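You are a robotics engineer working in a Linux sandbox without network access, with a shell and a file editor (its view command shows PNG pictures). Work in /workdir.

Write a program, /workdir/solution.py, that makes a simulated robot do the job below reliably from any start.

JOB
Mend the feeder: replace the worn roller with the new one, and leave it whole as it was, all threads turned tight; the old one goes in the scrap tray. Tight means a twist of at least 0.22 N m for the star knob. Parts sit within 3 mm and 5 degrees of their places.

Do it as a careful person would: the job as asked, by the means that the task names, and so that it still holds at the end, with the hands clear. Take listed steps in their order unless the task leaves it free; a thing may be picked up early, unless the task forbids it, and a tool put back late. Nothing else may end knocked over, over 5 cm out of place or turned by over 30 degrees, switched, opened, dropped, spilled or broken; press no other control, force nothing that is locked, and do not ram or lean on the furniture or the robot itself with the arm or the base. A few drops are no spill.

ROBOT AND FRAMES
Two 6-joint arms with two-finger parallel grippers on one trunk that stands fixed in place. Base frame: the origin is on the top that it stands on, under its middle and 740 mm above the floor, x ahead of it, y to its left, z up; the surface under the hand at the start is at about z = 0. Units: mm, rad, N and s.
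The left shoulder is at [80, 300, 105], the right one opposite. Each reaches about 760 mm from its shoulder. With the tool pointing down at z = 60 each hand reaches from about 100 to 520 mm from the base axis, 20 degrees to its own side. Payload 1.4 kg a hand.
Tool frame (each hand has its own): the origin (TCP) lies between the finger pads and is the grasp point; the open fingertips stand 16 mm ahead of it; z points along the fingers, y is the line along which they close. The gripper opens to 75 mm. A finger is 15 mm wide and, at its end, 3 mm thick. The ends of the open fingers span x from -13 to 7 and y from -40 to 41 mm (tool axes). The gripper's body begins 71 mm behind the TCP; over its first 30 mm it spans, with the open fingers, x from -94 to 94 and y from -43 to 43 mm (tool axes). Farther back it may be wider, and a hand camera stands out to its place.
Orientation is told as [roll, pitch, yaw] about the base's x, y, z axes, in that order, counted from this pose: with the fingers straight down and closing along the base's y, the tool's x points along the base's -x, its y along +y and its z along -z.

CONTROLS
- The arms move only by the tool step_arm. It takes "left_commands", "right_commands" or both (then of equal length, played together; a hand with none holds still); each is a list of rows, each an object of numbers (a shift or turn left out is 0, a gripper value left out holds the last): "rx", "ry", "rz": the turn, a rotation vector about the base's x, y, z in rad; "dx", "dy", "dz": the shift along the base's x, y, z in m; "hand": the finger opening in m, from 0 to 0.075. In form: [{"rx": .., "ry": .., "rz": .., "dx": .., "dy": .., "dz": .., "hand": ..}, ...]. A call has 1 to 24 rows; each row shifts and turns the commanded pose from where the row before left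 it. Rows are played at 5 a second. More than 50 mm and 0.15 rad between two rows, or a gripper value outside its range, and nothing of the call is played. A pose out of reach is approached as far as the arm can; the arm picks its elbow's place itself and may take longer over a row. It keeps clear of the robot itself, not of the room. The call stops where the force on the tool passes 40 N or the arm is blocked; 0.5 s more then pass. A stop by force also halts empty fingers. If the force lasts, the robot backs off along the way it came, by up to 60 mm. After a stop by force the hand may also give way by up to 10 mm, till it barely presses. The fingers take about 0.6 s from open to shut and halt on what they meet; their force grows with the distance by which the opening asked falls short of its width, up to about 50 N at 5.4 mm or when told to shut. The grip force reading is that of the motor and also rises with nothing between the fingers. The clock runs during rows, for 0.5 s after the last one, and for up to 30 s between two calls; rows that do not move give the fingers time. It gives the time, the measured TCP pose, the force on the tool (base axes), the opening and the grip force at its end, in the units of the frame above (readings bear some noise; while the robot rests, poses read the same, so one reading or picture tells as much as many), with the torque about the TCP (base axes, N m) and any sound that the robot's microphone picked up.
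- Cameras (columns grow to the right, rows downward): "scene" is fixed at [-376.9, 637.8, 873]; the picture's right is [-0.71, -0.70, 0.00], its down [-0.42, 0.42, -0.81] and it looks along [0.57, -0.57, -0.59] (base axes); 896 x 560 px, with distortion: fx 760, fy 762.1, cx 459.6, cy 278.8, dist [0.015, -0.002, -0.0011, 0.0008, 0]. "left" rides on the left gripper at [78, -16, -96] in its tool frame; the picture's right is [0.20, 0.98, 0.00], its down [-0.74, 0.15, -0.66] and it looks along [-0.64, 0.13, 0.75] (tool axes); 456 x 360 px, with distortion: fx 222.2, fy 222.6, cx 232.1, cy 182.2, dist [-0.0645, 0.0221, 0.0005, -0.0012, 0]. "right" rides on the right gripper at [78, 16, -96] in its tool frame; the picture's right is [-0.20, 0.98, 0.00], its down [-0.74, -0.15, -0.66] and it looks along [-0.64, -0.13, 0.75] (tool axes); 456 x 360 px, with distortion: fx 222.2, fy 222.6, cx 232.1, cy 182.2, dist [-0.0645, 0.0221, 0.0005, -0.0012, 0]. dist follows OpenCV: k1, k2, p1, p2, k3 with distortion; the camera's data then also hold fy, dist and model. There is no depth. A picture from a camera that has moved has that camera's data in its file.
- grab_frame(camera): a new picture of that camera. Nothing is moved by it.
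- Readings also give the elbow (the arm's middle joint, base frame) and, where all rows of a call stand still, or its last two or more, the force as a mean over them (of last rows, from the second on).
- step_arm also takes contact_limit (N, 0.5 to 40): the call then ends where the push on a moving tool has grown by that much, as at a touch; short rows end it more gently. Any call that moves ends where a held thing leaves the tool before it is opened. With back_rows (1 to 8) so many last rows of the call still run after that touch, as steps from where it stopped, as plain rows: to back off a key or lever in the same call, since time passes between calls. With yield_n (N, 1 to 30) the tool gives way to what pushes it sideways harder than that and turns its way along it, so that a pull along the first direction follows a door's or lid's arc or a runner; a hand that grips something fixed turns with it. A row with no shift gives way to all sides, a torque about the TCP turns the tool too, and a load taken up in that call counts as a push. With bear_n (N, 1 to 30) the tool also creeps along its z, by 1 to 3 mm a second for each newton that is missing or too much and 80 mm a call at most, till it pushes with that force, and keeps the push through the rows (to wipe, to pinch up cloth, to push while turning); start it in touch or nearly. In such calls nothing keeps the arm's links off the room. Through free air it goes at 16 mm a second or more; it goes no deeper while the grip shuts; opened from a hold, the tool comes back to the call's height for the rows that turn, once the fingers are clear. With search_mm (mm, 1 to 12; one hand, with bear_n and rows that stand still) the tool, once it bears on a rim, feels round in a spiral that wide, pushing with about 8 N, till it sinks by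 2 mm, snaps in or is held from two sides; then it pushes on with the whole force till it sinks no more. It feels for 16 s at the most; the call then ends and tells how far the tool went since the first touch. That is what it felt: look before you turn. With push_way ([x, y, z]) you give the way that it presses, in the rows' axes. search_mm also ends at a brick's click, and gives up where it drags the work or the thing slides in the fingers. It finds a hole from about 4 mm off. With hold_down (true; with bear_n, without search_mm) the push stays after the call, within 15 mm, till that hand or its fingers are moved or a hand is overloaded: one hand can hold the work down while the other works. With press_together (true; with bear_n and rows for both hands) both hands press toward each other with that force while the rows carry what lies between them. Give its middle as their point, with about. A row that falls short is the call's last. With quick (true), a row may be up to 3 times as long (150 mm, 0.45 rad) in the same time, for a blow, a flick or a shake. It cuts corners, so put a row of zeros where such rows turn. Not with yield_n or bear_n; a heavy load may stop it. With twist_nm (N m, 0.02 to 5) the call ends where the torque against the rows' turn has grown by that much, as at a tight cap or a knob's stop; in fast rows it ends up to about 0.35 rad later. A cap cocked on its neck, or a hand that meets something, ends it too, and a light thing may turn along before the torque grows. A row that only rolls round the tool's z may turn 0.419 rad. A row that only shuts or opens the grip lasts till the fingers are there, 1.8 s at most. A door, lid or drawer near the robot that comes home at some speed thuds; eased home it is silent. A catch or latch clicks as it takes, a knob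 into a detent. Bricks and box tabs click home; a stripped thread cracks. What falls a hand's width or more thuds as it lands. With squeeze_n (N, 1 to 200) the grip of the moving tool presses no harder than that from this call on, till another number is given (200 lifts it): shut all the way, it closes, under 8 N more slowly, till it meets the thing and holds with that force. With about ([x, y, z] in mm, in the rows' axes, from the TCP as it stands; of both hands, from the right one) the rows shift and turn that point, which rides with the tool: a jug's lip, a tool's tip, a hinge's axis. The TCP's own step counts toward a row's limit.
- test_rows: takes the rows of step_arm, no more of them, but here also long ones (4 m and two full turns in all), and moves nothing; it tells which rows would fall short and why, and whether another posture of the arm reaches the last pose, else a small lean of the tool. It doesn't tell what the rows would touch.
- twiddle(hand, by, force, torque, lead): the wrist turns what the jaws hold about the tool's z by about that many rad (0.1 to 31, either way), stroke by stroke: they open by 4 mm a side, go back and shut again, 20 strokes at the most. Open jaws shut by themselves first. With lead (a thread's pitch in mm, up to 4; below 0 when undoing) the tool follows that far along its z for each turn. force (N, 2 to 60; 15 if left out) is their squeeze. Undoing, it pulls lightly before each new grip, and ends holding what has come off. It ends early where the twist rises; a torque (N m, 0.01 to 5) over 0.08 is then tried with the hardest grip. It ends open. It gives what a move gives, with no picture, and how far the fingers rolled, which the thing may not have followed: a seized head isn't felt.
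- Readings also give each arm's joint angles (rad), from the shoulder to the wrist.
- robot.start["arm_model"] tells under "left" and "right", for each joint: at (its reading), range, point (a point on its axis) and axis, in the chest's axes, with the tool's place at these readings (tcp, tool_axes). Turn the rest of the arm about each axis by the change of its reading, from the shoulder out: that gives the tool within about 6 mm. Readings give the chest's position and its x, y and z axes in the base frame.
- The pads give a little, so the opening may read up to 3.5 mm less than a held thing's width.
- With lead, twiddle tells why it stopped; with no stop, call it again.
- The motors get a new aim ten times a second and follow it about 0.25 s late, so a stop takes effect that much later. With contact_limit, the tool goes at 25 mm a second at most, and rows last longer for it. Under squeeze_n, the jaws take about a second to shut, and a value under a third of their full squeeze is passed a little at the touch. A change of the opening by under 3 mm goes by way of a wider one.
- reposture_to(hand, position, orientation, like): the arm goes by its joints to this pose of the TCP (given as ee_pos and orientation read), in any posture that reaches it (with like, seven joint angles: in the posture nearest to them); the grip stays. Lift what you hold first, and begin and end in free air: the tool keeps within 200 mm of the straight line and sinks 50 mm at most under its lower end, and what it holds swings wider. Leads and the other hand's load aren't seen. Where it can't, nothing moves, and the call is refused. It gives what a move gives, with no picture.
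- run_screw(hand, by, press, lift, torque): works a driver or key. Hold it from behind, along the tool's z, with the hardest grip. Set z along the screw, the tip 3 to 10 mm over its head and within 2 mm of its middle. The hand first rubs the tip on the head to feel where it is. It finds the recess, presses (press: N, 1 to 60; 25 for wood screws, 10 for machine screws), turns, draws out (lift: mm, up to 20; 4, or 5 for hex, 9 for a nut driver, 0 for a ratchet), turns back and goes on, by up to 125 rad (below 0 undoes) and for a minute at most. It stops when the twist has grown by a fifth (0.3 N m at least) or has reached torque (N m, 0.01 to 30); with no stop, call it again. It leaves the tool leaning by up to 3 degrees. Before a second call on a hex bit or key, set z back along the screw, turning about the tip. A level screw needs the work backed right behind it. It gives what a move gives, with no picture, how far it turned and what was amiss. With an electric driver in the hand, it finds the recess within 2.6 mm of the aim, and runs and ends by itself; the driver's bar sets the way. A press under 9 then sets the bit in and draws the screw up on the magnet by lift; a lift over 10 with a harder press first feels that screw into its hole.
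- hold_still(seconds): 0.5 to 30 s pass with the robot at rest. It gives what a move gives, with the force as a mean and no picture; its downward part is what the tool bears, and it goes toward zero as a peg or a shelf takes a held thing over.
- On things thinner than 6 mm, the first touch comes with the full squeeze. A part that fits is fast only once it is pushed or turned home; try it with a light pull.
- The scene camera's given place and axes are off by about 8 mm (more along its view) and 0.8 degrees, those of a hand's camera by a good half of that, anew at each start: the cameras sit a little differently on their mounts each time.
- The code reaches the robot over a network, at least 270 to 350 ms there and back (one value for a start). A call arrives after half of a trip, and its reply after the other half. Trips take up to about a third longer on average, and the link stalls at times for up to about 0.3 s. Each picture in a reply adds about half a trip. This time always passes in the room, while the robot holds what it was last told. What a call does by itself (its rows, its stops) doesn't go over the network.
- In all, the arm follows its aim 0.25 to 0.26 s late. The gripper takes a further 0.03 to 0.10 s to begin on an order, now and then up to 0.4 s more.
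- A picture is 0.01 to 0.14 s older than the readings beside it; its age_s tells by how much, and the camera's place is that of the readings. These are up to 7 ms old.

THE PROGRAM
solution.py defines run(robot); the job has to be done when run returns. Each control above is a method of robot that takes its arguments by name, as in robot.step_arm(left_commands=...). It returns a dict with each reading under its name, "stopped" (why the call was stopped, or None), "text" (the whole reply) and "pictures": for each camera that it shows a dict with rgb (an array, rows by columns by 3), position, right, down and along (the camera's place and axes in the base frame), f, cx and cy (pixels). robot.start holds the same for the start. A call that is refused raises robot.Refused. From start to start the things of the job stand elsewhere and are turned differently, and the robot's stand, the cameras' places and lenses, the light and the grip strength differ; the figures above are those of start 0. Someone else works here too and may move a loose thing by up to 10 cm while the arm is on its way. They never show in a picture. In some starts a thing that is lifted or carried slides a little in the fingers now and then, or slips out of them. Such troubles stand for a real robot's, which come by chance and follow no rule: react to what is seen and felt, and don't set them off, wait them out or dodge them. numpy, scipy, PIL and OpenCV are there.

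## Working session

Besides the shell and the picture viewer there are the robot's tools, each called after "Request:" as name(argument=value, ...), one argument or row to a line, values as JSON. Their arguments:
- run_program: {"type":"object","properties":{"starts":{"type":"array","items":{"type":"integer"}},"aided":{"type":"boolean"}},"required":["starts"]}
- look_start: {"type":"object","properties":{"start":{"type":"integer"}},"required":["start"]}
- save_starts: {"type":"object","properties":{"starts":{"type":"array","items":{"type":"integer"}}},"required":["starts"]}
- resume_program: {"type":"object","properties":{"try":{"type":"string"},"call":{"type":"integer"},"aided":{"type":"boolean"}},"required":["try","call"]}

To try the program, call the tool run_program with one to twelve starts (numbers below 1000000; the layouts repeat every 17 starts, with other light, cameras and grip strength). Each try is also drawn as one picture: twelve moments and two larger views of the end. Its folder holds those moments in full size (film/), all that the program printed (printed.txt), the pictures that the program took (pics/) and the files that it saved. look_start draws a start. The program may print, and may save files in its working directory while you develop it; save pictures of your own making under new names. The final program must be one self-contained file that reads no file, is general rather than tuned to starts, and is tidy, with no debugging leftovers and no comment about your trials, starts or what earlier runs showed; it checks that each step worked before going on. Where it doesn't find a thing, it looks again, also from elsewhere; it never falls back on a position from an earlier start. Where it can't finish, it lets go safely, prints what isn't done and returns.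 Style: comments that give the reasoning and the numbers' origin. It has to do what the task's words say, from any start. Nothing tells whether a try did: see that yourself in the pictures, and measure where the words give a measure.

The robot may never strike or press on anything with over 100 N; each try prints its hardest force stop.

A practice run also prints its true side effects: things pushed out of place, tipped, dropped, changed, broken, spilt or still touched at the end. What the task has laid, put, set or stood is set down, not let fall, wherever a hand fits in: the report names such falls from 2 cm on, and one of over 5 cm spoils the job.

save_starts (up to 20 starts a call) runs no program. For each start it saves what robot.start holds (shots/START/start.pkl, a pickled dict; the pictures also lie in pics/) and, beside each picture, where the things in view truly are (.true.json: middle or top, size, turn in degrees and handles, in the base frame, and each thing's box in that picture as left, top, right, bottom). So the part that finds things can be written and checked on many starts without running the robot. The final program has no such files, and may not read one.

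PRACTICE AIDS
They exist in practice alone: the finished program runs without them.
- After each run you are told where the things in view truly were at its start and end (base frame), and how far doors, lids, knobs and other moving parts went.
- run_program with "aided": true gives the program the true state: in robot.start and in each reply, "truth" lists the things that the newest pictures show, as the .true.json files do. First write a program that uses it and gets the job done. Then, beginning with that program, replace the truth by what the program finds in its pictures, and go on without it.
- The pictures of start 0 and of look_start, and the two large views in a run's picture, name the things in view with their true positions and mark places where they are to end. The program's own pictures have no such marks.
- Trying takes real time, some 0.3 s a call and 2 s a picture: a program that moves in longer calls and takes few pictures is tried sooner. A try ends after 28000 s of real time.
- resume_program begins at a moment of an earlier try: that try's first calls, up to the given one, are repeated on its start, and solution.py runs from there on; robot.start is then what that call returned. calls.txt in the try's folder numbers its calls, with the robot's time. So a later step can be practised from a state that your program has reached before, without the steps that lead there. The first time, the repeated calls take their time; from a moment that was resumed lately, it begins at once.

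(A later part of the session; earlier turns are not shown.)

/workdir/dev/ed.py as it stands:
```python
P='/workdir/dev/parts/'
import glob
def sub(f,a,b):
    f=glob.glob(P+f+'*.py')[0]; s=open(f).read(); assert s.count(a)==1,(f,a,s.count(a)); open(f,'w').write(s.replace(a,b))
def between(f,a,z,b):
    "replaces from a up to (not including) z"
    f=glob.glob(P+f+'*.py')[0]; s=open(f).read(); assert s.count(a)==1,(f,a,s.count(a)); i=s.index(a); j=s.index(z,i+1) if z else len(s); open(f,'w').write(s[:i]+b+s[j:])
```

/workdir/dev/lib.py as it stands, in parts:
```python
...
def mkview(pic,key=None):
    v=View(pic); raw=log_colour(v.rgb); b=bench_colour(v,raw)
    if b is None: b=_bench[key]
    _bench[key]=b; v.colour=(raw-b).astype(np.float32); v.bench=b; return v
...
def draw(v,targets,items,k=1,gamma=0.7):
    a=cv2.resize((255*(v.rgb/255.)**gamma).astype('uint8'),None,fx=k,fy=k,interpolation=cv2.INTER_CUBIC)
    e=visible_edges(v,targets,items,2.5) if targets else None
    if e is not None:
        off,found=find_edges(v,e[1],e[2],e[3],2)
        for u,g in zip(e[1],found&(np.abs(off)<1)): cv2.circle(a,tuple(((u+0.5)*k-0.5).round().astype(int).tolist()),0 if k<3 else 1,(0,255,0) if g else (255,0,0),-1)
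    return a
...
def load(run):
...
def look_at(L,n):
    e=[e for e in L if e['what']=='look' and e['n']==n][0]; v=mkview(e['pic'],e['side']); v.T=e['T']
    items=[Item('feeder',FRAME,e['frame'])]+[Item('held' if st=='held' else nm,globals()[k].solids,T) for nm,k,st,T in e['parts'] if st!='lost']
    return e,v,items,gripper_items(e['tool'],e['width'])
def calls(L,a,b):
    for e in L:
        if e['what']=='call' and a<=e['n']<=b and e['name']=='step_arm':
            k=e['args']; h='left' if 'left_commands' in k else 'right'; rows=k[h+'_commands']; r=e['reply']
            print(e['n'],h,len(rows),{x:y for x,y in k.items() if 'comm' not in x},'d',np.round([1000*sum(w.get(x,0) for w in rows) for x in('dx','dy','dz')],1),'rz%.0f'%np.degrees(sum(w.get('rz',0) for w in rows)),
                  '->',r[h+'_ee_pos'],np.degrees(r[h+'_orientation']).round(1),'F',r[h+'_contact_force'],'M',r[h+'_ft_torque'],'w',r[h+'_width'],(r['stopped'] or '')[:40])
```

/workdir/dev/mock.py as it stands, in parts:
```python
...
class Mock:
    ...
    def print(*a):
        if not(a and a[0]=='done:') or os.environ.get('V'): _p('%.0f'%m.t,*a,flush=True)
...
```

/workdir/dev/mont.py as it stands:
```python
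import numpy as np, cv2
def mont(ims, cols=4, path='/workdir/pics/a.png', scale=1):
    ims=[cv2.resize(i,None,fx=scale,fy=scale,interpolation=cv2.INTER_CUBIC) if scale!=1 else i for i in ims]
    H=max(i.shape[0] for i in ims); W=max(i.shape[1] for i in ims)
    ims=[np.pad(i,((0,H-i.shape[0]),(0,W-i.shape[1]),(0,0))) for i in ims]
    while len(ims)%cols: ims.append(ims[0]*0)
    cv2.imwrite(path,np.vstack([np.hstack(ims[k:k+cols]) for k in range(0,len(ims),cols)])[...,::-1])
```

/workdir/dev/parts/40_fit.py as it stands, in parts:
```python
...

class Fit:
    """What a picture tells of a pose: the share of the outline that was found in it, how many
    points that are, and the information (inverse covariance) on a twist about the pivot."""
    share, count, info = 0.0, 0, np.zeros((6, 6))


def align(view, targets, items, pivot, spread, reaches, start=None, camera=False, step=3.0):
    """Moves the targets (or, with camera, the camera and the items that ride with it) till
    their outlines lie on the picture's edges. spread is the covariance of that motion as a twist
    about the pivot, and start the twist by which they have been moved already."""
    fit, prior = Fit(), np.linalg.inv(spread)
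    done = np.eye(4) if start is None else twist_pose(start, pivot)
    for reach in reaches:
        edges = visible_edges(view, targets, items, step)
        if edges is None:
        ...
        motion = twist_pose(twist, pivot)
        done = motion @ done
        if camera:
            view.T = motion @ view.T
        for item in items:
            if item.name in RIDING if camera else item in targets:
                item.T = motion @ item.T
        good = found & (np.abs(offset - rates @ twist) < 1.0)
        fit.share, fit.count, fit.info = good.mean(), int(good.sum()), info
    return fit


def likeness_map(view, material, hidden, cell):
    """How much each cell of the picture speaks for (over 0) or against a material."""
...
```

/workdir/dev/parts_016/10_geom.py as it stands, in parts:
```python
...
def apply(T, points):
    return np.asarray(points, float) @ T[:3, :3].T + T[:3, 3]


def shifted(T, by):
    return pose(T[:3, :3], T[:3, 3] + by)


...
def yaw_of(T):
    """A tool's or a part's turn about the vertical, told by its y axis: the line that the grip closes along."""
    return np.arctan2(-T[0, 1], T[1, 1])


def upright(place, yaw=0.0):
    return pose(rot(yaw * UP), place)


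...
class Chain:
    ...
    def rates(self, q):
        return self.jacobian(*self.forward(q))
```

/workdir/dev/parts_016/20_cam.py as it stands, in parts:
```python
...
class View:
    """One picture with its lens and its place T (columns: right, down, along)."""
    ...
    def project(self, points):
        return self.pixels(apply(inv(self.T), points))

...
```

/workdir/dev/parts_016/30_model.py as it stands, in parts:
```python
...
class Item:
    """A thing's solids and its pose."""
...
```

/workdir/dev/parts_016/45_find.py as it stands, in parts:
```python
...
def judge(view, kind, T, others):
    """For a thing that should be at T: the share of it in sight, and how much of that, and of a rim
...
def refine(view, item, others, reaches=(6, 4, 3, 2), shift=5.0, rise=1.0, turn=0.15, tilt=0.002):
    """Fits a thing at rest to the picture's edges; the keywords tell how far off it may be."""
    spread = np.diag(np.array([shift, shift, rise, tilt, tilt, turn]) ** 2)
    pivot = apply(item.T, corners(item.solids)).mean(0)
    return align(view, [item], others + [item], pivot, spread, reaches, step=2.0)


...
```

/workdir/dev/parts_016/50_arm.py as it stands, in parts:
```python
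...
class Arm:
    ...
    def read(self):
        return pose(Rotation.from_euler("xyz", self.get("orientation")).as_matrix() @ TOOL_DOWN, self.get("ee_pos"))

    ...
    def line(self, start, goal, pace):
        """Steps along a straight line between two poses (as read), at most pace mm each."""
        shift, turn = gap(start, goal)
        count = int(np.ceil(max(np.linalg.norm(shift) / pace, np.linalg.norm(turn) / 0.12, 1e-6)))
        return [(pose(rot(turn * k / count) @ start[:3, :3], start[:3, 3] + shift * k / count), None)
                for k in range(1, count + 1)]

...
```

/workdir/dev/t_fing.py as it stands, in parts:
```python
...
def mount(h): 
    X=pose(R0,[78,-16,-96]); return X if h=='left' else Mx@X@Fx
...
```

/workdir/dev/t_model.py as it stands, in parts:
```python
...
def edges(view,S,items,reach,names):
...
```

```bash
cd /workdir; tail -32 runs/017_start28/trace.txt | cut -c1-200; echo; sed -n '/#128 /,/#150 /p' runs/017_start26/trace.txt | cut -c1-200; grep -h RESULT /tmp/mk/a3_*.txt /tmp/mk/a4_*.txt
```

```text
417 #185      look left fixed 0.96/388 moved [-0.6 -0.2 -0.2] [-0.1  0.  -0.1]
417 #185    locate bar _ -> False  
417 #186    locate bar _ -> False  1.6s
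422 #188      look left fixed 0.95/411 moved [-0.2 -0.1 -0.1] [-0.  -0.  -0.1]
422 #188    locate bar _ -> True  
428 #190      look left fixed 0.94/117 moved [-2.2  0.4 -0.5] [ 0.2  0.2 -0.2]
434 #192      look left fixed 0.58/34 moved [-0.2  1.5 -0. ] [ 0.3 -0.   0. ]
434 #192    locate bar _ -> True  2.7s
434 #192    inspect bar -> True  3.3s
434 #192    search bar -> None  7.8s
434 #192    plan bar _ _ None -> None  
434 #192    plan bar _ _ -> None  
434 #192    plan bar _ _ -> None  
434 #192 no hand can get hold of the bar
434 #192    plan bar _ _ None -> None  
434 #192    plan bar _ _ -> None  
434 #192    plan bar _ _ -> None  
434 #192 no hand can get hold of the bar
434 #192    plan bar _ _ None -> None  
434 #192    plan bar _ _ -> None  
434 #192    plan bar _ _ -> None  
434 #192 no hand can get hold of the bar
434 #192    plan bar _ _ None -> None  
434 #192    plan bar _ _ -> None  
434 #192    plan bar _ _ -> None  
434 #192 no hand can get hold of the bar
434 #192    plan bar _ _ None -> None  
434 #192    plan bar _ _ -> None  
434 #192    plan bar _ _ -> None  
434 #192 no hand can get hold of the bar
434 #192 giving up, as no hand can get hold of the bar; not done: put on the bar, put on the right knob, put on the left knob
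445 #194 END real 805 cpu 36

324 #128      look left NOT FIXED 0.00/0 moved [0. 0. 0.] [0. 0. 0.]
324 #128    track worn roller _ -> True  
324 #128    put left <[155.5, 47.5, 3.7] y-150 t0> -> None  
324 #128 done: put the worn roller in the scrap tray
324 #128   STATE 5 call 128
324 #128    plan new roller _ _ None -> (left,<[0.0, 0.0, 37.0] y60 t0>)  
331 #131      look left fixed 0.82/46 moved [ 0.1 -0.3 -0.1] [-0.  0. -0.]
331 #131    track new roller _ -> True  
334 #132 the left hand met something on its way down
334 #132    plan new roller _ _ None -> (left,<[0.0, 0.0, 37.0] y90 t0>)  
336 #134      look left NOT FIXED 1.00/14 moved [0. 0. 0.] [0. 0. 0.]
336 #134    track new roller _ -> True  
339 #136      look left NOT FIXED 0.00/0 moved [0. 0. 0.] [0. 0. 0.]
339 #136    track new roller _ -> True  
344 #140      look left NOT FIXED 0.00/0 moved [0. 0. 0.] [0. 0. 0.] held 0.92 [-0.43  0.26  0.07  0.04  0.52 -0.02]
344 #140    take left new roller <[0.0, 0.0, 37.0] y90 t0> -> None  
349 #141    carry left _ -> (_,<[319.2, 300.4, 22.0] y-15 t0>)  
349 #142      look left fixed 0.94/248 moved [-0.   0.3 -0.2] [-0.  -0.1  0.1] held 0.87 [-0.38  0.23 -0.06  0.03  0.37 -0.06]
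353 #146      look left fixed 0.95/264 moved [-0.2  0.7  0. ] [0.  0.  0.1] held 0.91 [-0.38  0.21  0.02  0.03  0.5  -0.03]
353 #146    line_up left <[319.2, 300.4, 22.0] y-15 t0> -> None  
355 #147    push_to left <[319.2, 300.4, 22.0] y-15 t0> 89.00 2 -> True  
359 #148    push_to left <[319.2, 300.4, 22.0] y-15 t0> 22.00 6 -> True  
361 #150    insert left -> None  
RESULT ['0', '3', 'msd'] ('OK', [0.43, 0.32]) sim 747 calls 320 pics 86 cpu 38 (mock 17)
RESULT ['1', '3', 'msd'] ('OK', [0.43, 0.43]) sim 769 calls 347 pics 96 cpu 40 (mock 17)
RESULT ['10', '3', 'msd'] ('OK', [0.43, 0.43]) sim 642 calls 269 pics 67 cpu 32 (mock 16)
RESULT ['11', '3', 'msd'] (('FAIL', ['bar', 'knob0', 'knob1']), [0.0, 0.0]) sim 388 calls 178 pics 52 cpu 19 (mock 9)
RESULT ['12', '3', 'msd'] ('OK', [0.43, 0.43]) sim 645 calls 285 pics 77 cpu 34 (mock 16)
RESULT ['13', '3', 'msd'] ('OK', [0.43, 0.43]) sim 659 calls 288 pics 77 cpu 30 (mock 15)
RESULT ['14', '3', 'msd'] ('OK', [0.43, 0.43]) sim 669 calls 279 pics 71 cpu 28 (mock 15)
RESULT ['15', '3', 'msd'] ('OK', [0.43, 0.43]) sim 685 calls 304 pics 83 cpu 40 (mock 16)
RESULT ['2', '3', 'msd'] ('OK', [0.43, 0.32]) sim 679 calls 294 pics 77 cpu 38 (mock 20)
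RESULT ['3', '3', 'msd'] (('FAIL', ['new', 'collar1', 'bar', 'knob0', 'knob1', 'bar turned', 'worn']), [0.0, 0.0]) sim 290 calls 116 pics 33 cpu 15 (mock 7)
RESULT ['4', '3', 'msd'] ('OK', [0.43, 0.43]) sim 788 calls 350 pics 100 cpu 55 (mock 18)
RESULT ['5', '3', 'msd'] ('OK', [0.43, 0.43]) sim 798 calls 354 pics 95 cpu 41 (mock 21)
RESULT ['6', '3', 'msd'] ('OK', [0.32, 0.43]) sim 623 calls 266 pics 70 cpu 32 (mock 16)
RESULT ['7', '3', 'msd'] (('FAIL', ['worn']), [0.43, 0.43]) sim 832 calls 377 pics 100 cpu 37 (mock 19)
RESULT ['8', '3', 'msd'] (('FAIL', ['new', 'collar1', 'bar', 'knob0', 'knob1', 'bar turned', 'worn']), [0.0, 0.0]) sim 280 calls 110 pics 30 cpu 14 (mock 6)
RESULT ['9', '3', 'msd'] ('OK', [0.43, 0.43]) sim 627 calls 265 pics 68 cpu 24 (mock 14)
RESULT ['0', '4', 'msd'] ('OK', [0.32, 0.32]) sim 726 calls 324 pics 89 cpu 43 (mock 18)
RESULT ['1', '4', 'msd'] (('FAIL', ['new', 'collar1', 'bar', 'knob0', 'knob1', 'worn']), [0.0, 0.0]) sim 390 calls 167 pics 49 cpu 29 (mock 10)
RESULT ['10', '4', 'msd'] (('FAIL', ['new', 'bar', 'knob0', 'knob1', 'worn']), [0.0, 0.0]) sim 283 calls 108 pics 31 cpu 16 (mock 6)
RESULT ['11', '4', 'msd'] ('OK', [0.43, 0.43]) sim 626 calls 270 pics 71 cpu 25 (mock 14)
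RESULT ['12', '4', 'msd'] (('FAIL', ['new', 'collar1', 'bar', 'knob0', 'knob1', 'worn']), [0.0, 0.0]) sim 279 calls 112 pics 31 cpu 13 (mock 7)
RESULT ['13', '4', 'msd'] ('OK', [0.43, 0.43]) sim 635 calls 279 pics 73 cpu 32 (mock 17)
RESULT ['14', '4', 'msd'] ('OK', [0.32, 0.43]) sim 699 calls 299 pics 81 cpu 39 (mock 19)
RESULT ['15', '4', 'msd'] (('FAIL', ['bar', 'knob0', 'knob1']), [0.0, 0.0]) sim 404 calls 186 pics 54 cpu 24 (mock 11)
RESULT ['16', '4', 'msd'] ('OK', [0.43, 0.43]) sim 643 calls 280 pics 75 cpu 37 (mock 17)
RESULT ['2', '4', 'msd'] (('FAIL', ['knob1']), [0.32, 0.0]) sim 538 calls 237 pics 66 cpu 26 (mock 13)
RESULT ['3', '4', 'msd'] (('FAIL', ['new', 'collar1', 'bar', 'knob0', 'knob1', 'worn']), [0.0, 0.0]) sim 354 calls 154 pics 53 cpu 23 (mock 11)
RESULT ['4', '4', 'msd'] ('OK', [0.43, 0.43]) sim 708 calls 316 pics 86 cpu 33 (mock 16)
RESULT ['5', '4', 'msd'] ('OK', [0.43, 0.43]) sim 680 calls 292 pics 76 cpu 29 (mock 15)
RESULT ['6', '4', 'msd'] (('FAIL', ['new', 'collar1', 'bar', 'knob0', 'knob1', 'worn']), [0.0, 0.0]) sim 278 calls 113 pics 31 cpu 12 (mock 6)
RESULT ['7', '4', 'msd'] (('FAIL', ['worn']), [0.32, 0.43]) sim 686 calls 298 pics 80 cpu 37 (mock 16)
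RESULT ['8', '4', 'msd'] ('OK', [0.43, 0.32]) sim 693 calls 303 pics 79 cpu 33 (mock 15)
RESULT ['9', '4', 'msd'] ('OK', [0.43, 0.32]) sim 688 calls 295 pics 77 cpu 30 (mock 15)
```

View /workdir/runs/017_start28/film.png

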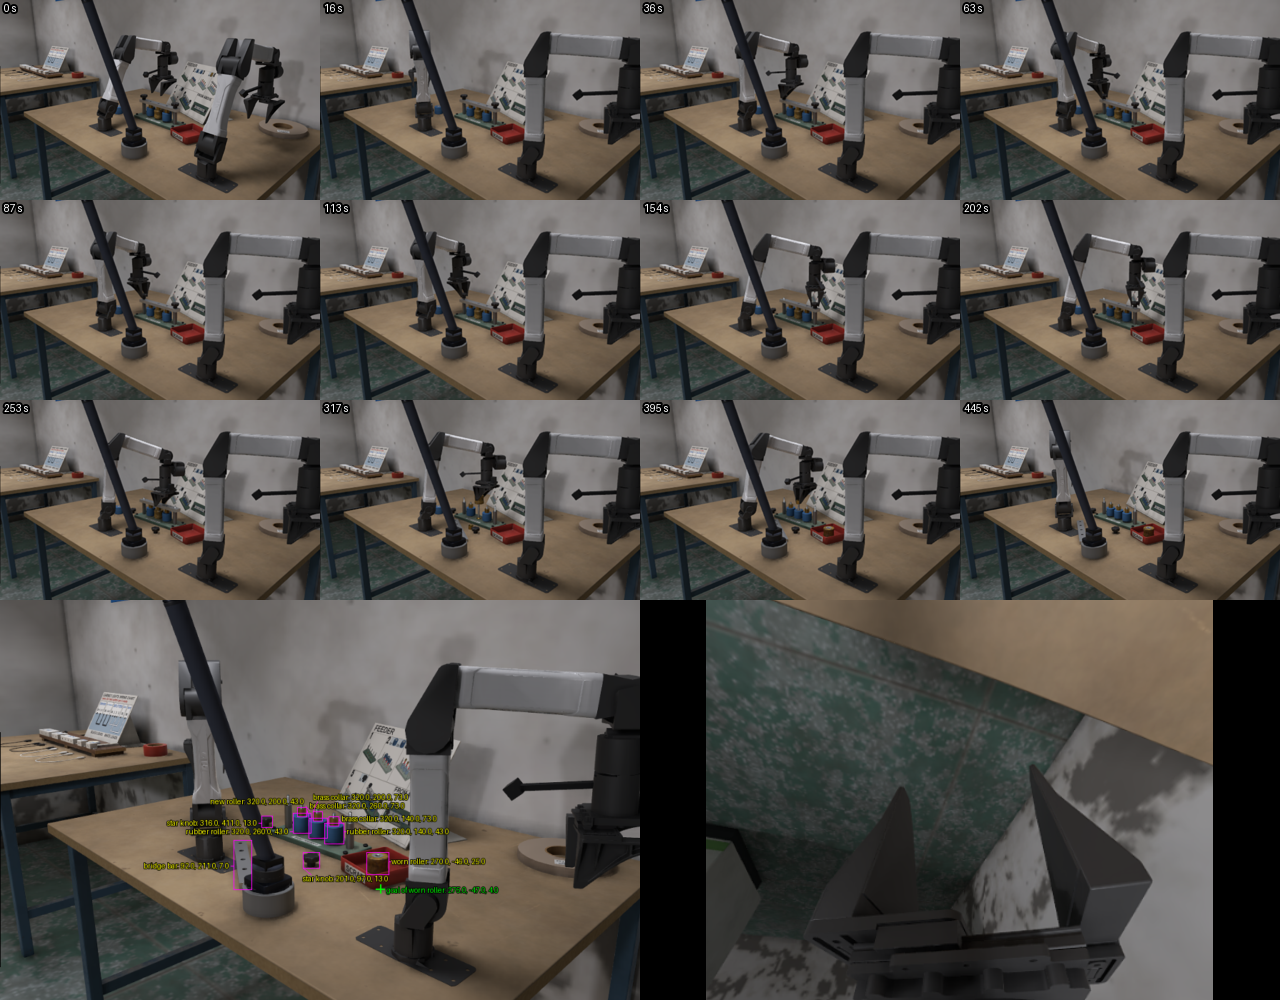

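```bash
cd /workdir; for f in $(grep -l FAIL /tmp/mk/a3_*.txt /tmp/mk/a4_*.txt); do echo "== $f"; grep -E 'MOCK|Error|^[0-9]+ [a-z]' $f | grep -v done: | uniq -f1 | tail -n 7 | cut -c1-150; done; cat > /tmp/t3.py <<'E'
exec(open('/workdir/dev/lib.py').read())
L=load('017_start26'); calls(L,129,140)
E
python3 /tmp/t3.py; grep -n "132" runs/017_start26/calls.txt | head -3
```

```text
== /tmp/mk/a3_11.txt
278    MOCK moved collar1 [  6.99 -22.27   0.  ]
285    MOCK slide worn [-4.17  0.    0.54  0.    0.05  0.  ]
368    MOCK slide bar [-0.27  0.    3.45  0.   -0.06  0.  ]
370    MOCK drop bar [184.77 328.62   0.  ] 0.0
370 the bar slipped out of the fingers
378    MOCK moved bar [-44.94  43.35   0.  ]
385 no hand can get hold of the bar
== /tmp/mk/a3_3.txt
129    MOCK t=129 COLLISION hand bar 3.0 [267.91 497.47  22.92]
227    MOCK moved tray [-38.82 -15.52   0.  ]
275    MOCK drop collar1 [201.92 343.58   0.  ] 0.0
275 the collar slipped out of the fingers
287 no hand can get hold of the collar
289    MOCK moved knob1 [-15.64  44.17   0.  ]
== /tmp/mk/a3_7.txt
417    MOCK slide collar1 [0.67 0.   2.05 0.   0.14 0.  ]
442    MOCK slide collar1 [-1.26  0.    1.8   0.    0.    0.  ]
456 the collar does not go onto its seat
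509    MOCK slide bar [0.04 0.   0.64 0.   0.02 0.  ]
546    MOCK slide knob0 [-0.1   0.    2.55  0.    0.07  0.  ]
597    MOCK slide knob0 [ 0.2   0.    0.45  0.   -0.08  0.  ]
598 the right knob does not take the thread
== /tmp/mk/a3_8.txt
84    MOCK moved new [  0.21 -11.37   0.  ]
92    MOCK moved new [-34.71 -54.8    0.  ]
119    MOCK t=119 COLLISION hand bar 2.5 [315.8  496.9   23.19]
263    MOCK drop collar1 [292.05 272.09  16.3 ] 0.0
263 the collar slipped out of the fingers
275 no hand can get hold of the collar
== /tmp/mk/a4_1.txt
136    MOCK moved tray [  7.96 -65.92   0.  ]
275    MOCK moved knob1 [ 8.53 63.35  0.  ]
316    MOCK drop worn [134.35 -78.12  24.  ] 90.0
316 the worn roller slipped out of the fingers
357    MOCK slide worn [0.17 0.   0.4  0.   0.08 0.  ]
359    MOCK slide worn [-3.77  0.    2.22  0.   -0.05  0.  ]
384 no hand can get hold of the worn roller
== /tmp/mk/a4_10.txt
115    MOCK moved new [  0.38 -12.91   0.  ]
256    MOCK drop bar [287.75 116.95   0.  ] 0.0
256 the bar slipped out of the fingers
265    MOCK moved knob0 [-61.21  68.65   0.  ]
278 no hand can get hold of the bar
== /tmp/mk/a4_12.txt
64    MOCK moved new [-62.28  13.51   0.  ]
263    MOCK drop collar1 [297.35 222.76  28.3 ] 90.0
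263 the collar slipped out of the fingers
273    MOCK moved knob0 [ 16.68 -18.95   0.  ]
275 no hand can get hold of the collar
== /tmp/mk/a4_15.txt
271    MOCK moved new [  0.47 -17.91   0.  ]
280    MOCK moved bar [-0.3  -5.54  0.  ]
315 the new roller is not where it was
385    MOCK drop bar [288.23 300.61   0.  ] 0.0
385 the bar slipped out of the fingers
400 no hand can get hold of the bar
== /tmp/mk/a4_2.txt
63    MOCK moved new [-62.59   1.21   0.  ]
112    MOCK slide knob1 [0.09 0.   1.66 0.   0.09 0.  ]
112    MOCK moved new [-52.29  -0.78   0.  ]
311 the new roller is not where it was
523    MOCK drop knob1 [359.58 480.66   0.  ] 0.0
523 the left knob slipped out of the fingers
535 no hand can get hold of the left knob
== /tmp/mk/a4_3.txt
112    MOCK moved new [-28.34 -51.1    0.  ]
261    MOCK slide collar1 [-1.52  0.    3.54  0.   -0.06  0.  ]
263    MOCK drop collar1 [310.29 265.07  16.3 ] 0.0
263 the collar slipped out of the fingers
281 the collar is not where it was
== /tmp/mk/a4_6.txt
262    MOCK drop collar1 [402.58 290.04  28.3 ] 90.0
262 the collar slipped out of the fingers
274 no hand can get hold of the collar
278    MOCK moved new [ 4.28 25.26  0.  ]
== /tmp/mk/a4_7.txt
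142    MOCK moved new [-0.59 47.66  0.  ]
143    MOCK moved tray [-19.7 -54.5   0. ]
263    MOCK drop bar [157.39 142.91   0.  ] 0.0
263 the bar slipped out of the fingers
366 the new roller is not where it was
129 left 24 {} d [ -7.4 382.2  -8.1] rz128 -> [150.6, 432.2, 72.6] [ 1.1  1.4 51.1] F [3.8, 2.8, 0.1] M [0.04, -0.04, 0.09] w 66.0 
130 left 1 {} d [-16.    3.6   0.2] rz6 -> [133.9, 435.5, 74.3] [ 1.1  1.3 57. ] F [1.2, -0.2, -0.3] M [0.01, -0.04, 0.01] w 66.0 
132 left 2 {'contact_limit': 20} d [  1.2   1.9 -37.4] rz-3 -> [133.5, 435.3, 51.6] [ 1.   2.1 55.7] F [-2.6, -1.2, 0.2] M [-0.01, -0.02, 0.01] w 66.0 
133 left 7 {} d [-0.   0.3 19.9] rz30 -> [133.9, 436.6, 69.3] [ 1.8  1.  84.6] F [1.2, 2.8, 1.3] M [-0.1, -0.07, -0.03] w 66.0 
135 left 2 {'contact_limit': 20} d [ -0.2  -0.9 -32.5] rz2 -> [133.7, 435.5, 37.7] [ 1.9  1.3 86. ] F [-0.9, -0.3, 1.6] M [-0.07, 0.01, -0.03] w 66.0 
137 left 1 {} d [1.3 2.  1.6] rz3 -> [134.7, 436.5, 37.8] [ 1.8  0.4 89.7] F [0.6, -0.8, -1.1] M [0.0, -0.03, -0.03] w 66.0 
138 left 1 {} d [0. 0. 0.] rz0 -> [134.2, 436.6, 37.9] [ 1.9  0.4 89.9] F [0.0, -1.8, 0.0] M [-0.02, 0.02, 0.0] w 47.0 
139 left 2 {'contact_limit': 30} d [ 1.1  2.7 24.2] rz0 -> [134.4, 437.5, 57.8] [ 1.8  0.  90.4] F [0.3, -0.2, -2.8] M [0.01, -0.03, 0.01] w 47.0 
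132:132 333.9 s step_arm
```

```bash
cd /workdir; cat > /tmp/t3.py <<'E'
exec(open('/workdir/dev/lib.py').read())
L=load('017_start26')
for e in L:
    if e['what']=='call' and e['n'] in (129,132): print(e['reply']['stopped'], e['reply']['text'][:900],'\n')
import collections
for r in ('017_start26','017_start27','017_start28','017_start29','015_start25','015_start27','015_start26'):
    for e in load(r):
        if e['what']=='call' and e['name']=='step_arm':
            t=e['reply']['text'].split('\n')[0]
            if e['reply']['stopped'] and 'twist' not in e['reply']['stopped'] or 'short' in t or 'reach' in t: print(r,e['n'],t[:300])
E
python3 /tmp/t3.py; tail -30 /tmp/mk/a4_3.txt | cut -c1-150;  tail -12 /tmp/mk/a4_7.txt | cut -c1-150; grep -n -B3 -A12 "carry right" /tmp/mk/a4_7.txt | head -60 | cut -c1-150
```

```text
None t: 330.4
left_ee_pos: [150.6, 432.2, 72.6]
left_orientation: [0.019, 0.024, 0.892]
left_contact_force: [3.8, 2.8, 0.1]
left_ft_torque: [0.04, -0.04, 0.09]
left_width: 66.0
left_finger_force: 0.1
left_joint angles: [-0.937, -0.22, 0.0, 2.232, 1.15, 1.59, -0.045]
left_elbow: [38.0, 269.9, 363.1]
right_ee_pos: [175.9, -484.0, 176.7]
right_orientation: [-0.002, -0.004, -1.002]
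right_contact_force: [1.0, -0.3, 0.6]
right_ft_torque: [-0.05, -0.01, 0.0]
right_width: 75.0
right_finger_force: 0.1
right_joint angles: [-1.005, -0.026, 0.0, 1.644, 1.52, 1.573, -0.005]
right_elbow: [66.9, -311.0, 368.9]
left joints allow a turn about the tool's z of: [2.094, -2.269]
chest position: [-0.0, 0.0, 104.9]
chest axes: [[1.0, 0.0, 0.0], [0.0, 1.0, 0.0], [0.0, 0.0, 1.0]] 

None t: 333.9
left_ee_pos: [133.5, 435.3, 51.6]
left_orientation: [0.017, 0.037, 0.972]
left_contact_force: [-2.6, -1.2, 0.2]
left_ft_torque: [-0.01, -0.02, 0.01]
left_width: 66.0
left_finger_force: 0.0
left_joint angles: [-1.033, -0.211, 0.0, 2.316, 1.073, 1.592, -0.061]
left_elbow: [42.1, 269.9, 363.0]
left hand out of reach, approached as far as the arm can: row 2 (row 2: the arm would meet the robot's body; short by 13.0 mm and 0.017 rad)
right_ee_pos: [175.8, -484.1, 176.7]
right_orientation: [-0.002, -0.004, -1.002]
right_contact_force: [0.3, 0.6, -0.6]
right_ft_torque: [0.02, 0.03, -0.04]
right_width: 75.0
right_finger_force: 0.1
right_joint angles: [-1.007, -0.026, 0.0, 1.644, 1.52, 1.573, -0.005]
right_elbow: [66.9, -311.0, 368.9]
left joints allow a turn about the tool's z of: [1.92, -2.269]
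chest position: [-0.0, 0.0, 104.9]
chest axes: [[1.0, 0.0, 0.0], [0.0, 1.0, 0.0], [0.0, 0.0, 

017_start26 220 t: 532.0
017_start26 269 t: 668.1
017_start27 259 t: 608.9
017_start27 302 t: 739.1
017_start29 231 t: 568.0
017_start29 288 t: 720.7
015_start25 230 t: 556.2
015_start25 269 t: 679.4
015_start26 123 t: 323.7
292    plan collar _ _ None -> (left,<[0.0, 0.0, 20.0] y-0 t0>)  
295    track collar _ -> True  
299    track collar _ -> False  
299 the collar is not where it was
302    locate collar _ -> True  
310    locate collar _ -> True  
310    inspect collar -> True  2.0s
310    search collar -> None  2.8s
310    plan collar _ _ None -> (left,<[0.0, 0.0, 20.0] y-0 t0>)  
313    track collar _ -> True  
317    track collar _ -> False  
317 the collar is not where it was
320    locate collar _ -> True  
327    locate collar _ -> True  
327    inspect collar -> True  1.9s
327    search collar -> None  2.7s
327    plan collar _ _ None -> (left,<[0.0, 0.0, 20.0] y-0 t0>)  
330    track collar _ -> True  
334    track collar _ -> False  
334 the collar is not where it was
337    locate collar _ -> True  
344    locate collar _ -> True  
344    inspect collar -> True  1.7s
344    search collar -> None  2.4s
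344    plan collar _ _ None -> (left,<[0.0, 0.0, 20.0] y-0 t0>)  
347    track collar _ -> True  
351    track collar _ -> False  
351 the collar is not where it was
351 giving up, as the collar is not where it was; not done: take off the collar, put the worn roller in the scrap tray, put on the new roller, put on 
RESULT ['3', '4', 'msd'] (('FAIL', ['new', 'collar1', 'bar', 'knob0', 'knob1', 'worn']), [0.0, 0.0]) sim 354 calls 154 pics 53 cpu 23 (mock 11)
569    plan left knob _ _ _ -> (left,<[0.0, 0.0, 24.0] y-0 t0>)  
581    track left knob _ -> True  
584    track left knob _ -> True  
589    take left left knob <[0.0, 0.0, 24.0] y-0 t0> -> None  
591    carry left _ -> (_,<[371.1, 164.1, 97.0] y2 t0>)  
593    line_up left <[371.1, 164.1, 97.0] y2 t0> -> None  
601    pulls_off -> False  
601    start_thread W(left,0,90) -> None  
678    wring 0.44 -> True  
681    sight_knob W(left,0,90) -> 97.01  
681 done: put on the left knob
RESULT ['7', '4', 'msd'] (('FAIL', ['worn']), [0.32, 0.43]) sim 686 calls 298 pics 80 cpu 37 (mock 16)
23-212    pulls_off -> False  
24-220    pulls_off -> False  
25-227    pulls_off -> True  
26:230    carry right _ -> (_,<[255.0, -15.0, 0.0] y60 t0>)  
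27-240    track right knob _ -> True  
28-240    put right <[255.0, -15.0, 0.0] y60 t0> -> None  
29-240 done: take off the right knob
30-240    plan bar _ _ None -> (left,<[2.2, -0.0, 21.8] y180 t10>)  
31-262    take left bar <[2.2, -0.0, 21.8] y180 t10> -> None  1.9s
32-263    MOCK drop bar [157.39 142.91   0.  ] 0.0
33-263 the bar slipped out of the fingers
34-269    locate bar _ -> True  
35-277    locate bar _ -> False  
36-277    inspect bar -> False  
37-278    locate bar _ -> True  1.6s
38-287    locate bar _ -> True  2.0s
--
101-469    track right knob _ -> True  
102-472    track right knob _ -> True  
103-478    take right right knob <[-0.9, 0.0, 24.0] y-0 t5> -> None  1.7s
104:480    carry right _ -> (_,<[369.9, -65.9, 97.0] y63 t0>)  
105-482    line_up right <[369.9, -65.9, 97.0] y63 t0> -> None  
106-491    pulls_off -> False  
107-491    start_thread W(right,0.09,90) -> None  
108-566    wring 0.43 -> True  
109-569    sight_knob W(right,0.09,90) -> 96.73  
110-569 done: put on the right knob
111-569    winder left knob -> W(left,0,90)  
112-569    plan left knob _ _ _ -> (left,<[0.0, 0.0, 24.0] y-0 t0>)  
113-581    track left knob _ -> True  
114-584    track left knob _ -> True  
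115-589    take left left knob <[0.0, 0.0, 24.0] y-0 t0> -> None  
116-591    carry left _ -> (_,<[371.1, 164.1, 97.0] y2 t0>)  
```

```bash
cd /workdir; cat > /tmp/t4.py <<'E'
exec(open('/workdir/dev/lib.py').read())
ims=[]
for s in (0,3,5,8,11,13):
    st=pickle.load(open(f'/workdir/shots/{s}/start.pkl','rb'))
    class L: reading=st
    v=View(st['pictures']['scene'])
    a=min((Arm(L,h) for h in('left','right')),key=lambda a:np.linalg.norm(a.read()[:3,3]-v.T[:3,3])); T=a.read()
    c=v.project(apply(T,[0,0,-70])); k=3; R=95
    im=cv2.warpAffine((255*(v.rgb/255.)**0.55).astype('uint8'),np.array([[k,0,-k*(c[0]-R)],[0,k,-k*(c[1]-R)]]),(2*R*k,2*R*k),flags=cv2.INTER_CUBIC)
    P=lambda p:tuple((k*(v.project(apply(T,p))-c+R)).astype(int).tolist())
    for z,xs,y,col in((-71,(-94,94),43,(0,255,0)),(-49,(-96,-68),46,(255,0,0))):
        q=[(xs[0],-y,z),(xs[1],-y,z),(xs[1],y,z),(xs[0],y,z)]
        for i in range(4): cv2.line(im,P(q[i]),P(q[(i+1)%4]),col,1)
    cv2.circle(im,P(a.mount[:3,3]),4,(255,255,0),1); cv2.circle(im,P([0,0,0]),4,(255,255,0),1)
    ims.append(im)
cv2.imwrite('/workdir/pics/a.png',np.vstack([np.hstack(ims[:3]),np.hstack(ims[3:])])[...,::-1])
E
python3 /tmp/t4.py; grep -h -B1 "not where" runs/01[3-7]*/trace.txt | cut -c1-120; sed -n '/take off the collar/,/scrap tray$/p' /tmp/mk/a4_7.txt | cut -c1-150
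```

```text
493 #217    track right knob _ right -> False  
493 #217 the right knob is not where it was
--
371 #149    track worn roller _ -> False  
371 #149 the worn roller is not where it was
--
544 #228    track left knob _ -> False  
544 #228 the left knob is not where it was
--
413 #183    track bar _ -> False  
413 #183 the bar is not where it was
333 done: take off the collar
333    plan worn roller _ _ None -> (left,<[0.0, 0.0, 37.0] y75 t0>)  
350    take left worn roller <[0.0, 0.0, 37.0] y75 t0> -> None  1.8s
353    carry left _ -> (_,<[254.4, -141.3, 4.1] y-60 t0>)  
353    track scrap tray _ -> True  
362    track worn roller _ -> True  
362    put left <[257.0, -142.4, 4.1] y-60 t0> -> None  
362 done: put the worn roller in the scrap tray
```

View /workdir/pics/a.png

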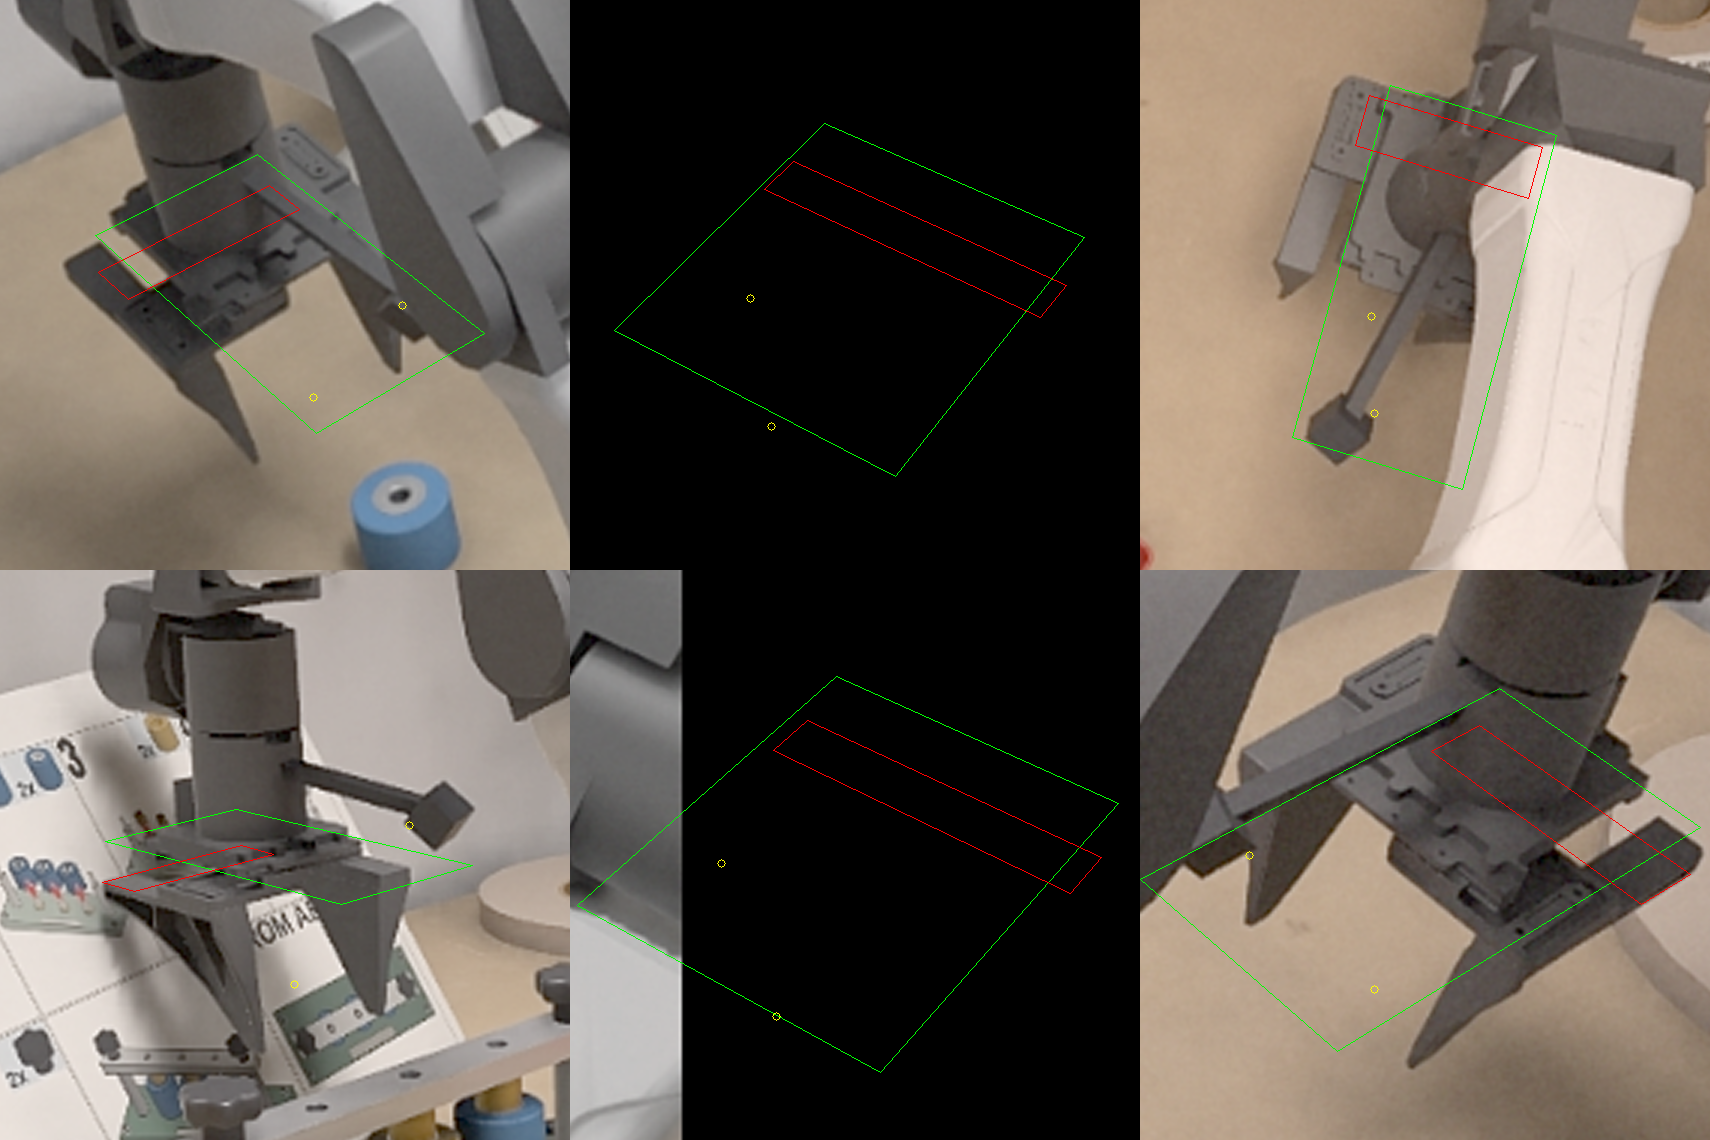

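```bash
cd /workdir; cat > /tmp/t5.py <<'E'
exec(open('/workdir/dev/lib.py').read())
import re
rng=np.random.default_rng(0); res={}
for run in ('017_start26','017_start27','017_start28','017_start29','015_start25','014_start21','014_start24'):
    L=load(run); tr=open(f'/workdir/runs/{run}/trace.txt').read()
    looks={e['n']:e for e in L if e['what']=='look'}
    for e in L:
        if e['what']=='look': mkview(e['pic'],e['side'])
    for n,name,ok in re.findall(r'#(\d+) +track (.*?) _.*-> (\w+)',tr):
        if int(n) not in looks or ok!='True': continue
        e,v,items,hand=look_at(L,int(n)); it=[i for i in items if i.name==name][0]; k=[p[1] for p in e['parts'] if p[0]==name][0]; kind=globals()[k]
        others=[i for i in items if i is not it]+hand; out=[]
        for d in (0,15,25,40,60):
            a=rng.uniform(0,6.28); t=Item(name,it.solids,shifted(it.T,[d*np.cos(a),d*np.sin(a),0])); f=refine(v,t,others,(10,7,5,3,2,2)); s,m=judge(v,kind,t.T,others)
            if d==0: T0=t.T
            err=np.linalg.norm((t.T-T0)[:2,3]); res.setdefault((k,'right' if d==0 else 'wrong' if err>6 else 'near'),[]).append((s,m,f.share,f.count,err))
for key in sorted(res):
    r=np.array(res[key]); sc=r[:,1]*(1+r[:,2])/2
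    if key[1]=='right': print(key,len(r),'sight',np.sort(r[:,0])[:3],'match',np.sort(r[:,1])[:4],'share',np.sort(r[:,2])[:4],'score',np.sort(sc)[:4])
    if key[1]=='wrong': print(key,len(r),'   worst',r[np.argsort(-sc)[:4]].round(2).tolist())
E
python3 /tmp/t5.py
```

```text
('BAR', 'right') 19 sight [0.25 0.3  0.3 ] match [0.61 0.67 0.69 0.71] share [0.94 0.97 0.98 0.99] score [0.59 0.67 0.69 0.71]
('BAR', 'wrong') 69    worst [[0.39, 0.94, 0.85, 288.0, 13.44], [0.4, 0.94, 0.82, 283.0, 23.06], [0.42, 0.91, 0.85, 268.0, 23.02], [0.35, 0.92, 0.81, 249.0, 11.66]]
('COLLAR', 'right') 27 sight [0. 0. 0.] match [0. 0. 0. 0.] share [0. 0. 0. 0.] score [0. 0. 0. 0.]
('COLLAR', 'wrong') 107    worst [[0.62, 0.53, 0.23, 14.0, 15.0], [0.9, 0.27, 0.24, 10.0, 10.24], [0.89, 0.28, 0.07, 5.0, 11.17], [0.94, 0.24, 0.15, 7.0, 12.2]]
('KNOB', 'right') 41 sight [0.99 1.   1.  ] match [0.78 0.8  0.82 0.82] share [0.61 0.62 0.62 0.63] score [0.63 0.66 0.67 0.68]
('KNOB', 'wrong') 153    worst [[0.94, 0.48, 0.19, 12.0, 9.99], [1.0, 0.47, 0.17, 15.0, 10.96], [1.0, 0.46, 0.19, 15.0, 12.04], [1.0, 0.46, 0.17, 15.0, 11.36]]
('ROLLER', 'right') 15 sight [0.99 1.   1.  ] match [0.84 0.86 0.88 0.89] share [0.93 0.93 0.93 0.93] score [0.81 0.83 0.85 0.86]
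('ROLLER', 'wrong') 50    worst [[0.96, 0.25, 0.12, 25.0, 15.66], [0.96, 0.23, 0.13, 26.0, 16.1], [0.96, 0.21, 0.14, 28.0, 16.27], [0.98, 0.23, 0.06, 15.0, 16.99]]
('TRAY', 'right') 7 sight [0.45 0.46 0.51] match [0.76 0.88 0.92 0.93] share [0.79 0.79 0.83 0.84] score [0.72 0.79 0.83 0.84]
('TRAY', 'wrong') 23    worst [[0.57, 0.85, 0.51, 148.0, 7.46], [0.48, 0.82, 0.34, 95.0, 6.18], [0.48, 0.65, 0.5, 114.0, 7.67], [0.42, 0.62, 0.49, 98.0, 63.0]]
('WORN', 'right') 7 sight [1. 1. 1.] match [0.49 0.67 0.71 0.72] share [0.82 0.9  0.92 0.92] score [0.45 0.63 0.68 0.69]
('WORN', 'wrong') 21    worst [[1.0, 0.24, 0.16, 31.0, 19.79], [1.0, 0.23, 0.08, 16.0, 21.44], [0.82, 0.2, 0.05, 8.0, 32.79], [0.82, 0.17, 0.04, 7.0, 29.81]]
```

```bash
cd /workdir; cat > /tmp/e4.py <<'E'
exec(open('/workdir/dev/ed.py').read())
between('40','class Fit:','def align','''class Fit:
    """What a picture tells of a pose: the share of the outline that was found in it, how many points
    that are, and the information (inverse covariance) on a twist about the pivot. least is that share
    for the level shift that is borne out the worst: a bar that has slid lengthwise keeps its long edges."""
    share, least, count, info = 0.0, 0.0, 0, np.zeros((6, 6))


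''')
sub('40','''        fit.share, fit.count, fit.info = good.mean(), int(good.sum()), info
''','''        fit.share, fit.count, fit.info = good.mean(), int(good.sum()), info
    ways = np.linspace(0, np.pi, 36, endpoint=False)
    telling = (rates[:, :2] @ [np.cos(ways), np.sin(ways)]) ** 2
    fit.least = (telling[good].sum(0) / (telling.sum(0) + 1e-9)).min()
''')
s=open('/tmp/t5.py').read()
s=s.replace("it=[i for i in items if i.name==name][0]; k=[p[1] for p in e['parts'] if p[0]==name][0]","p=[p for p in e['parts'] if p[0]==name and p[2]=='loose'][0]; it=[i for i in items if i.T is p[3]][0]; k=p[1]")
s=s.replace("f.share,f.count,err","f.least,f.count,err").replace("sc=r[:,1]*(1+r[:,2])/2","sc=r[:,2]").replace("(0,15,25,40,60)","(0,10,15,25,40,60)")
open('/tmp/t5.py','w').write(s)
E
python3 /tmp/e4.py; python3 /tmp/t5.py; python3 - <<'E'
exec(open('/workdir/dev/lib.py').read())
L=load('017_start28')
for e in L:
    if e['what']=='look' and e['n']>170: print(e['n'],[(p[2],(p[3][:3,3]-e['frame'][:3,3]+[320,200,0]).round(1),np.degrees(yaw_of(p[3])).round(1)) for p in e['parts'] if p[0]=='bar'])
E
```

```text
('BAR', 'right') 19 sight [0.25 0.3  0.3 ] match [0.61 0.67 0.69 0.71] share [0.86 0.93 0.99 0.99] score [0.86 0.93 0.99 0.99]
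('BAR', 'wrong') 65    worst [[0.36, 0.47, 0.94, 38.0, 60.05], [0.98, 0.76, 0.51, 258.0, 55.9], [0.51, 0.51, 0.08, 45.0, 14.14], [0.61, 0.5, 0.07, 37.0, 13.46]]
('COLLAR', 'right') 27 sight [1. 1. 1.] match [0.83 0.85 0.88 0.88] share [0.8  0.86 0.86 0.86] score [0.8  0.86 0.86 0.86]
('COLLAR', 'wrong') 104    worst [[1.0, 0.48, 0.21, 14.0, 8.22], [0.96, 0.41, 0.19, 12.0, 6.11], [1.0, 0.44, 0.18, 11.0, 7.32], [1.0, 0.48, 0.16, 13.0, 6.7]]
('KNOB', 'right') 41 sight [0.99 1.   1.  ] match [0.78 0.8  0.82 0.82] share [0.38 0.41 0.41 0.42] score [0.38 0.41 0.41 0.42]
('KNOB', 'wrong') 161    worst [[1.0, 0.49, 0.12, 20.0, 11.2], [1.0, 0.41, 0.09, 16.0, 12.49], [1.0, 0.41, 0.09, 12.0, 13.96], [1.0, 0.41, 0.09, 13.0, 12.79]]
('ROLLER', 'right') 15 sight [0.99 1.   1.  ] match [0.84 0.86 0.88 0.89] share [0.92 0.92 0.92 0.92] score [0.92 0.92 0.92 0.92]
('ROLLER', 'wrong') 50    worst [[0.93, 0.16, 0.08, 21.0, 26.64], [0.77, 0.17, 0.07, 16.0, 33.19], [0.86, 0.13, 0.06, 13.0, 34.55], [1.0, 0.21, 0.05, 19.0, 18.36]]
('TRAY', 'right') 7 sight [0.45 0.46 0.51] match [0.76 0.88 0.92 0.93] share [0.57 0.68 0.75 0.84] score [0.57 0.68 0.75 0.84]
('TRAY', 'wrong') 22    worst [[0.58, 0.79, 0.08, 135.0, 25.21], [0.53, 0.41, 0.04, 109.0, 38.06], [0.41, 0.53, 0.02, 94.0, 29.37], [0.44, 0.68, 0.0, 128.0, 27.22]]
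('WORN', 'right') 7 sight [1. 1. 1.] match [0.49 0.67 0.71 0.72] share [0.74 0.87 0.9  0.9 ] score [0.74 0.87 0.9  0.9 ]
('WORN', 'wrong') 26    worst [[1.0, 0.15, 0.11, 25.0, 16.23], [1.0, 0.17, 0.09, 23.0, 11.6], [1.0, 0.24, 0.09, 31.0, 19.7], [1.0, 0.15, 0.08, 14.0, 27.93]]
171 [('loose', array([162. , 164.5,  -0.3]), np.float64(61.6))]
173 [('loose', array([162. , 164.5,  -0.3]), np.float64(61.6))]
177 [('loose', array([162. , 164.5,  -0.3]), np.float64(61.6))]
183 [('loose', array([162. , 164.5,  -0.3]), np.float64(61.6))]
185 [('lost', array([162. , 164.5,  -0.3]), np.float64(61.6))]
188 [('lost', array([162. , 164.5,  -0.3]), np.float64(61.6))]
190 [('loose', array([569.7, -44.3,   0.1]), np.float64(151.1))]
192 [('loose', array([569.7, -44.3,   0.1]), np.float64(151.1))]
```

```bash
cd /workdir; cat > /tmp/t6.py <<'E'
exec(open('/workdir/dev/lib.py').read())
L=load('017_start28'); ims=[]
for n in (183,185,188,190,192):
    e,v,items,hand=look_at(L,n); items=[i for i in items if i.name!='bar']
    b=Item('bar',BAR.solids,upright([92,211,0],np.radians(-123))); f=Item('bar',BAR.solids,upright([569.7,-44.3,0],np.radians(151.1)))
    ims.append(draw(v,[b,f],items+[b,f]+hand))
sc=[e for e in L if e['what']=='call' and e['n']==186][0]['reply']['pictures']['scene']['rgb']
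ims.append(cv2.resize((255*(sc[180:480,180:560]/255.)**.7).astype('uint8'),(456,360)))
cv2.imwrite('/workdir/pics/a.png',np.vstack([np.hstack(ims[:3]),np.hstack(ims[3:])])[...,::-1])
E
python3 /tmp/t6.py
```

```text
(no output)
```

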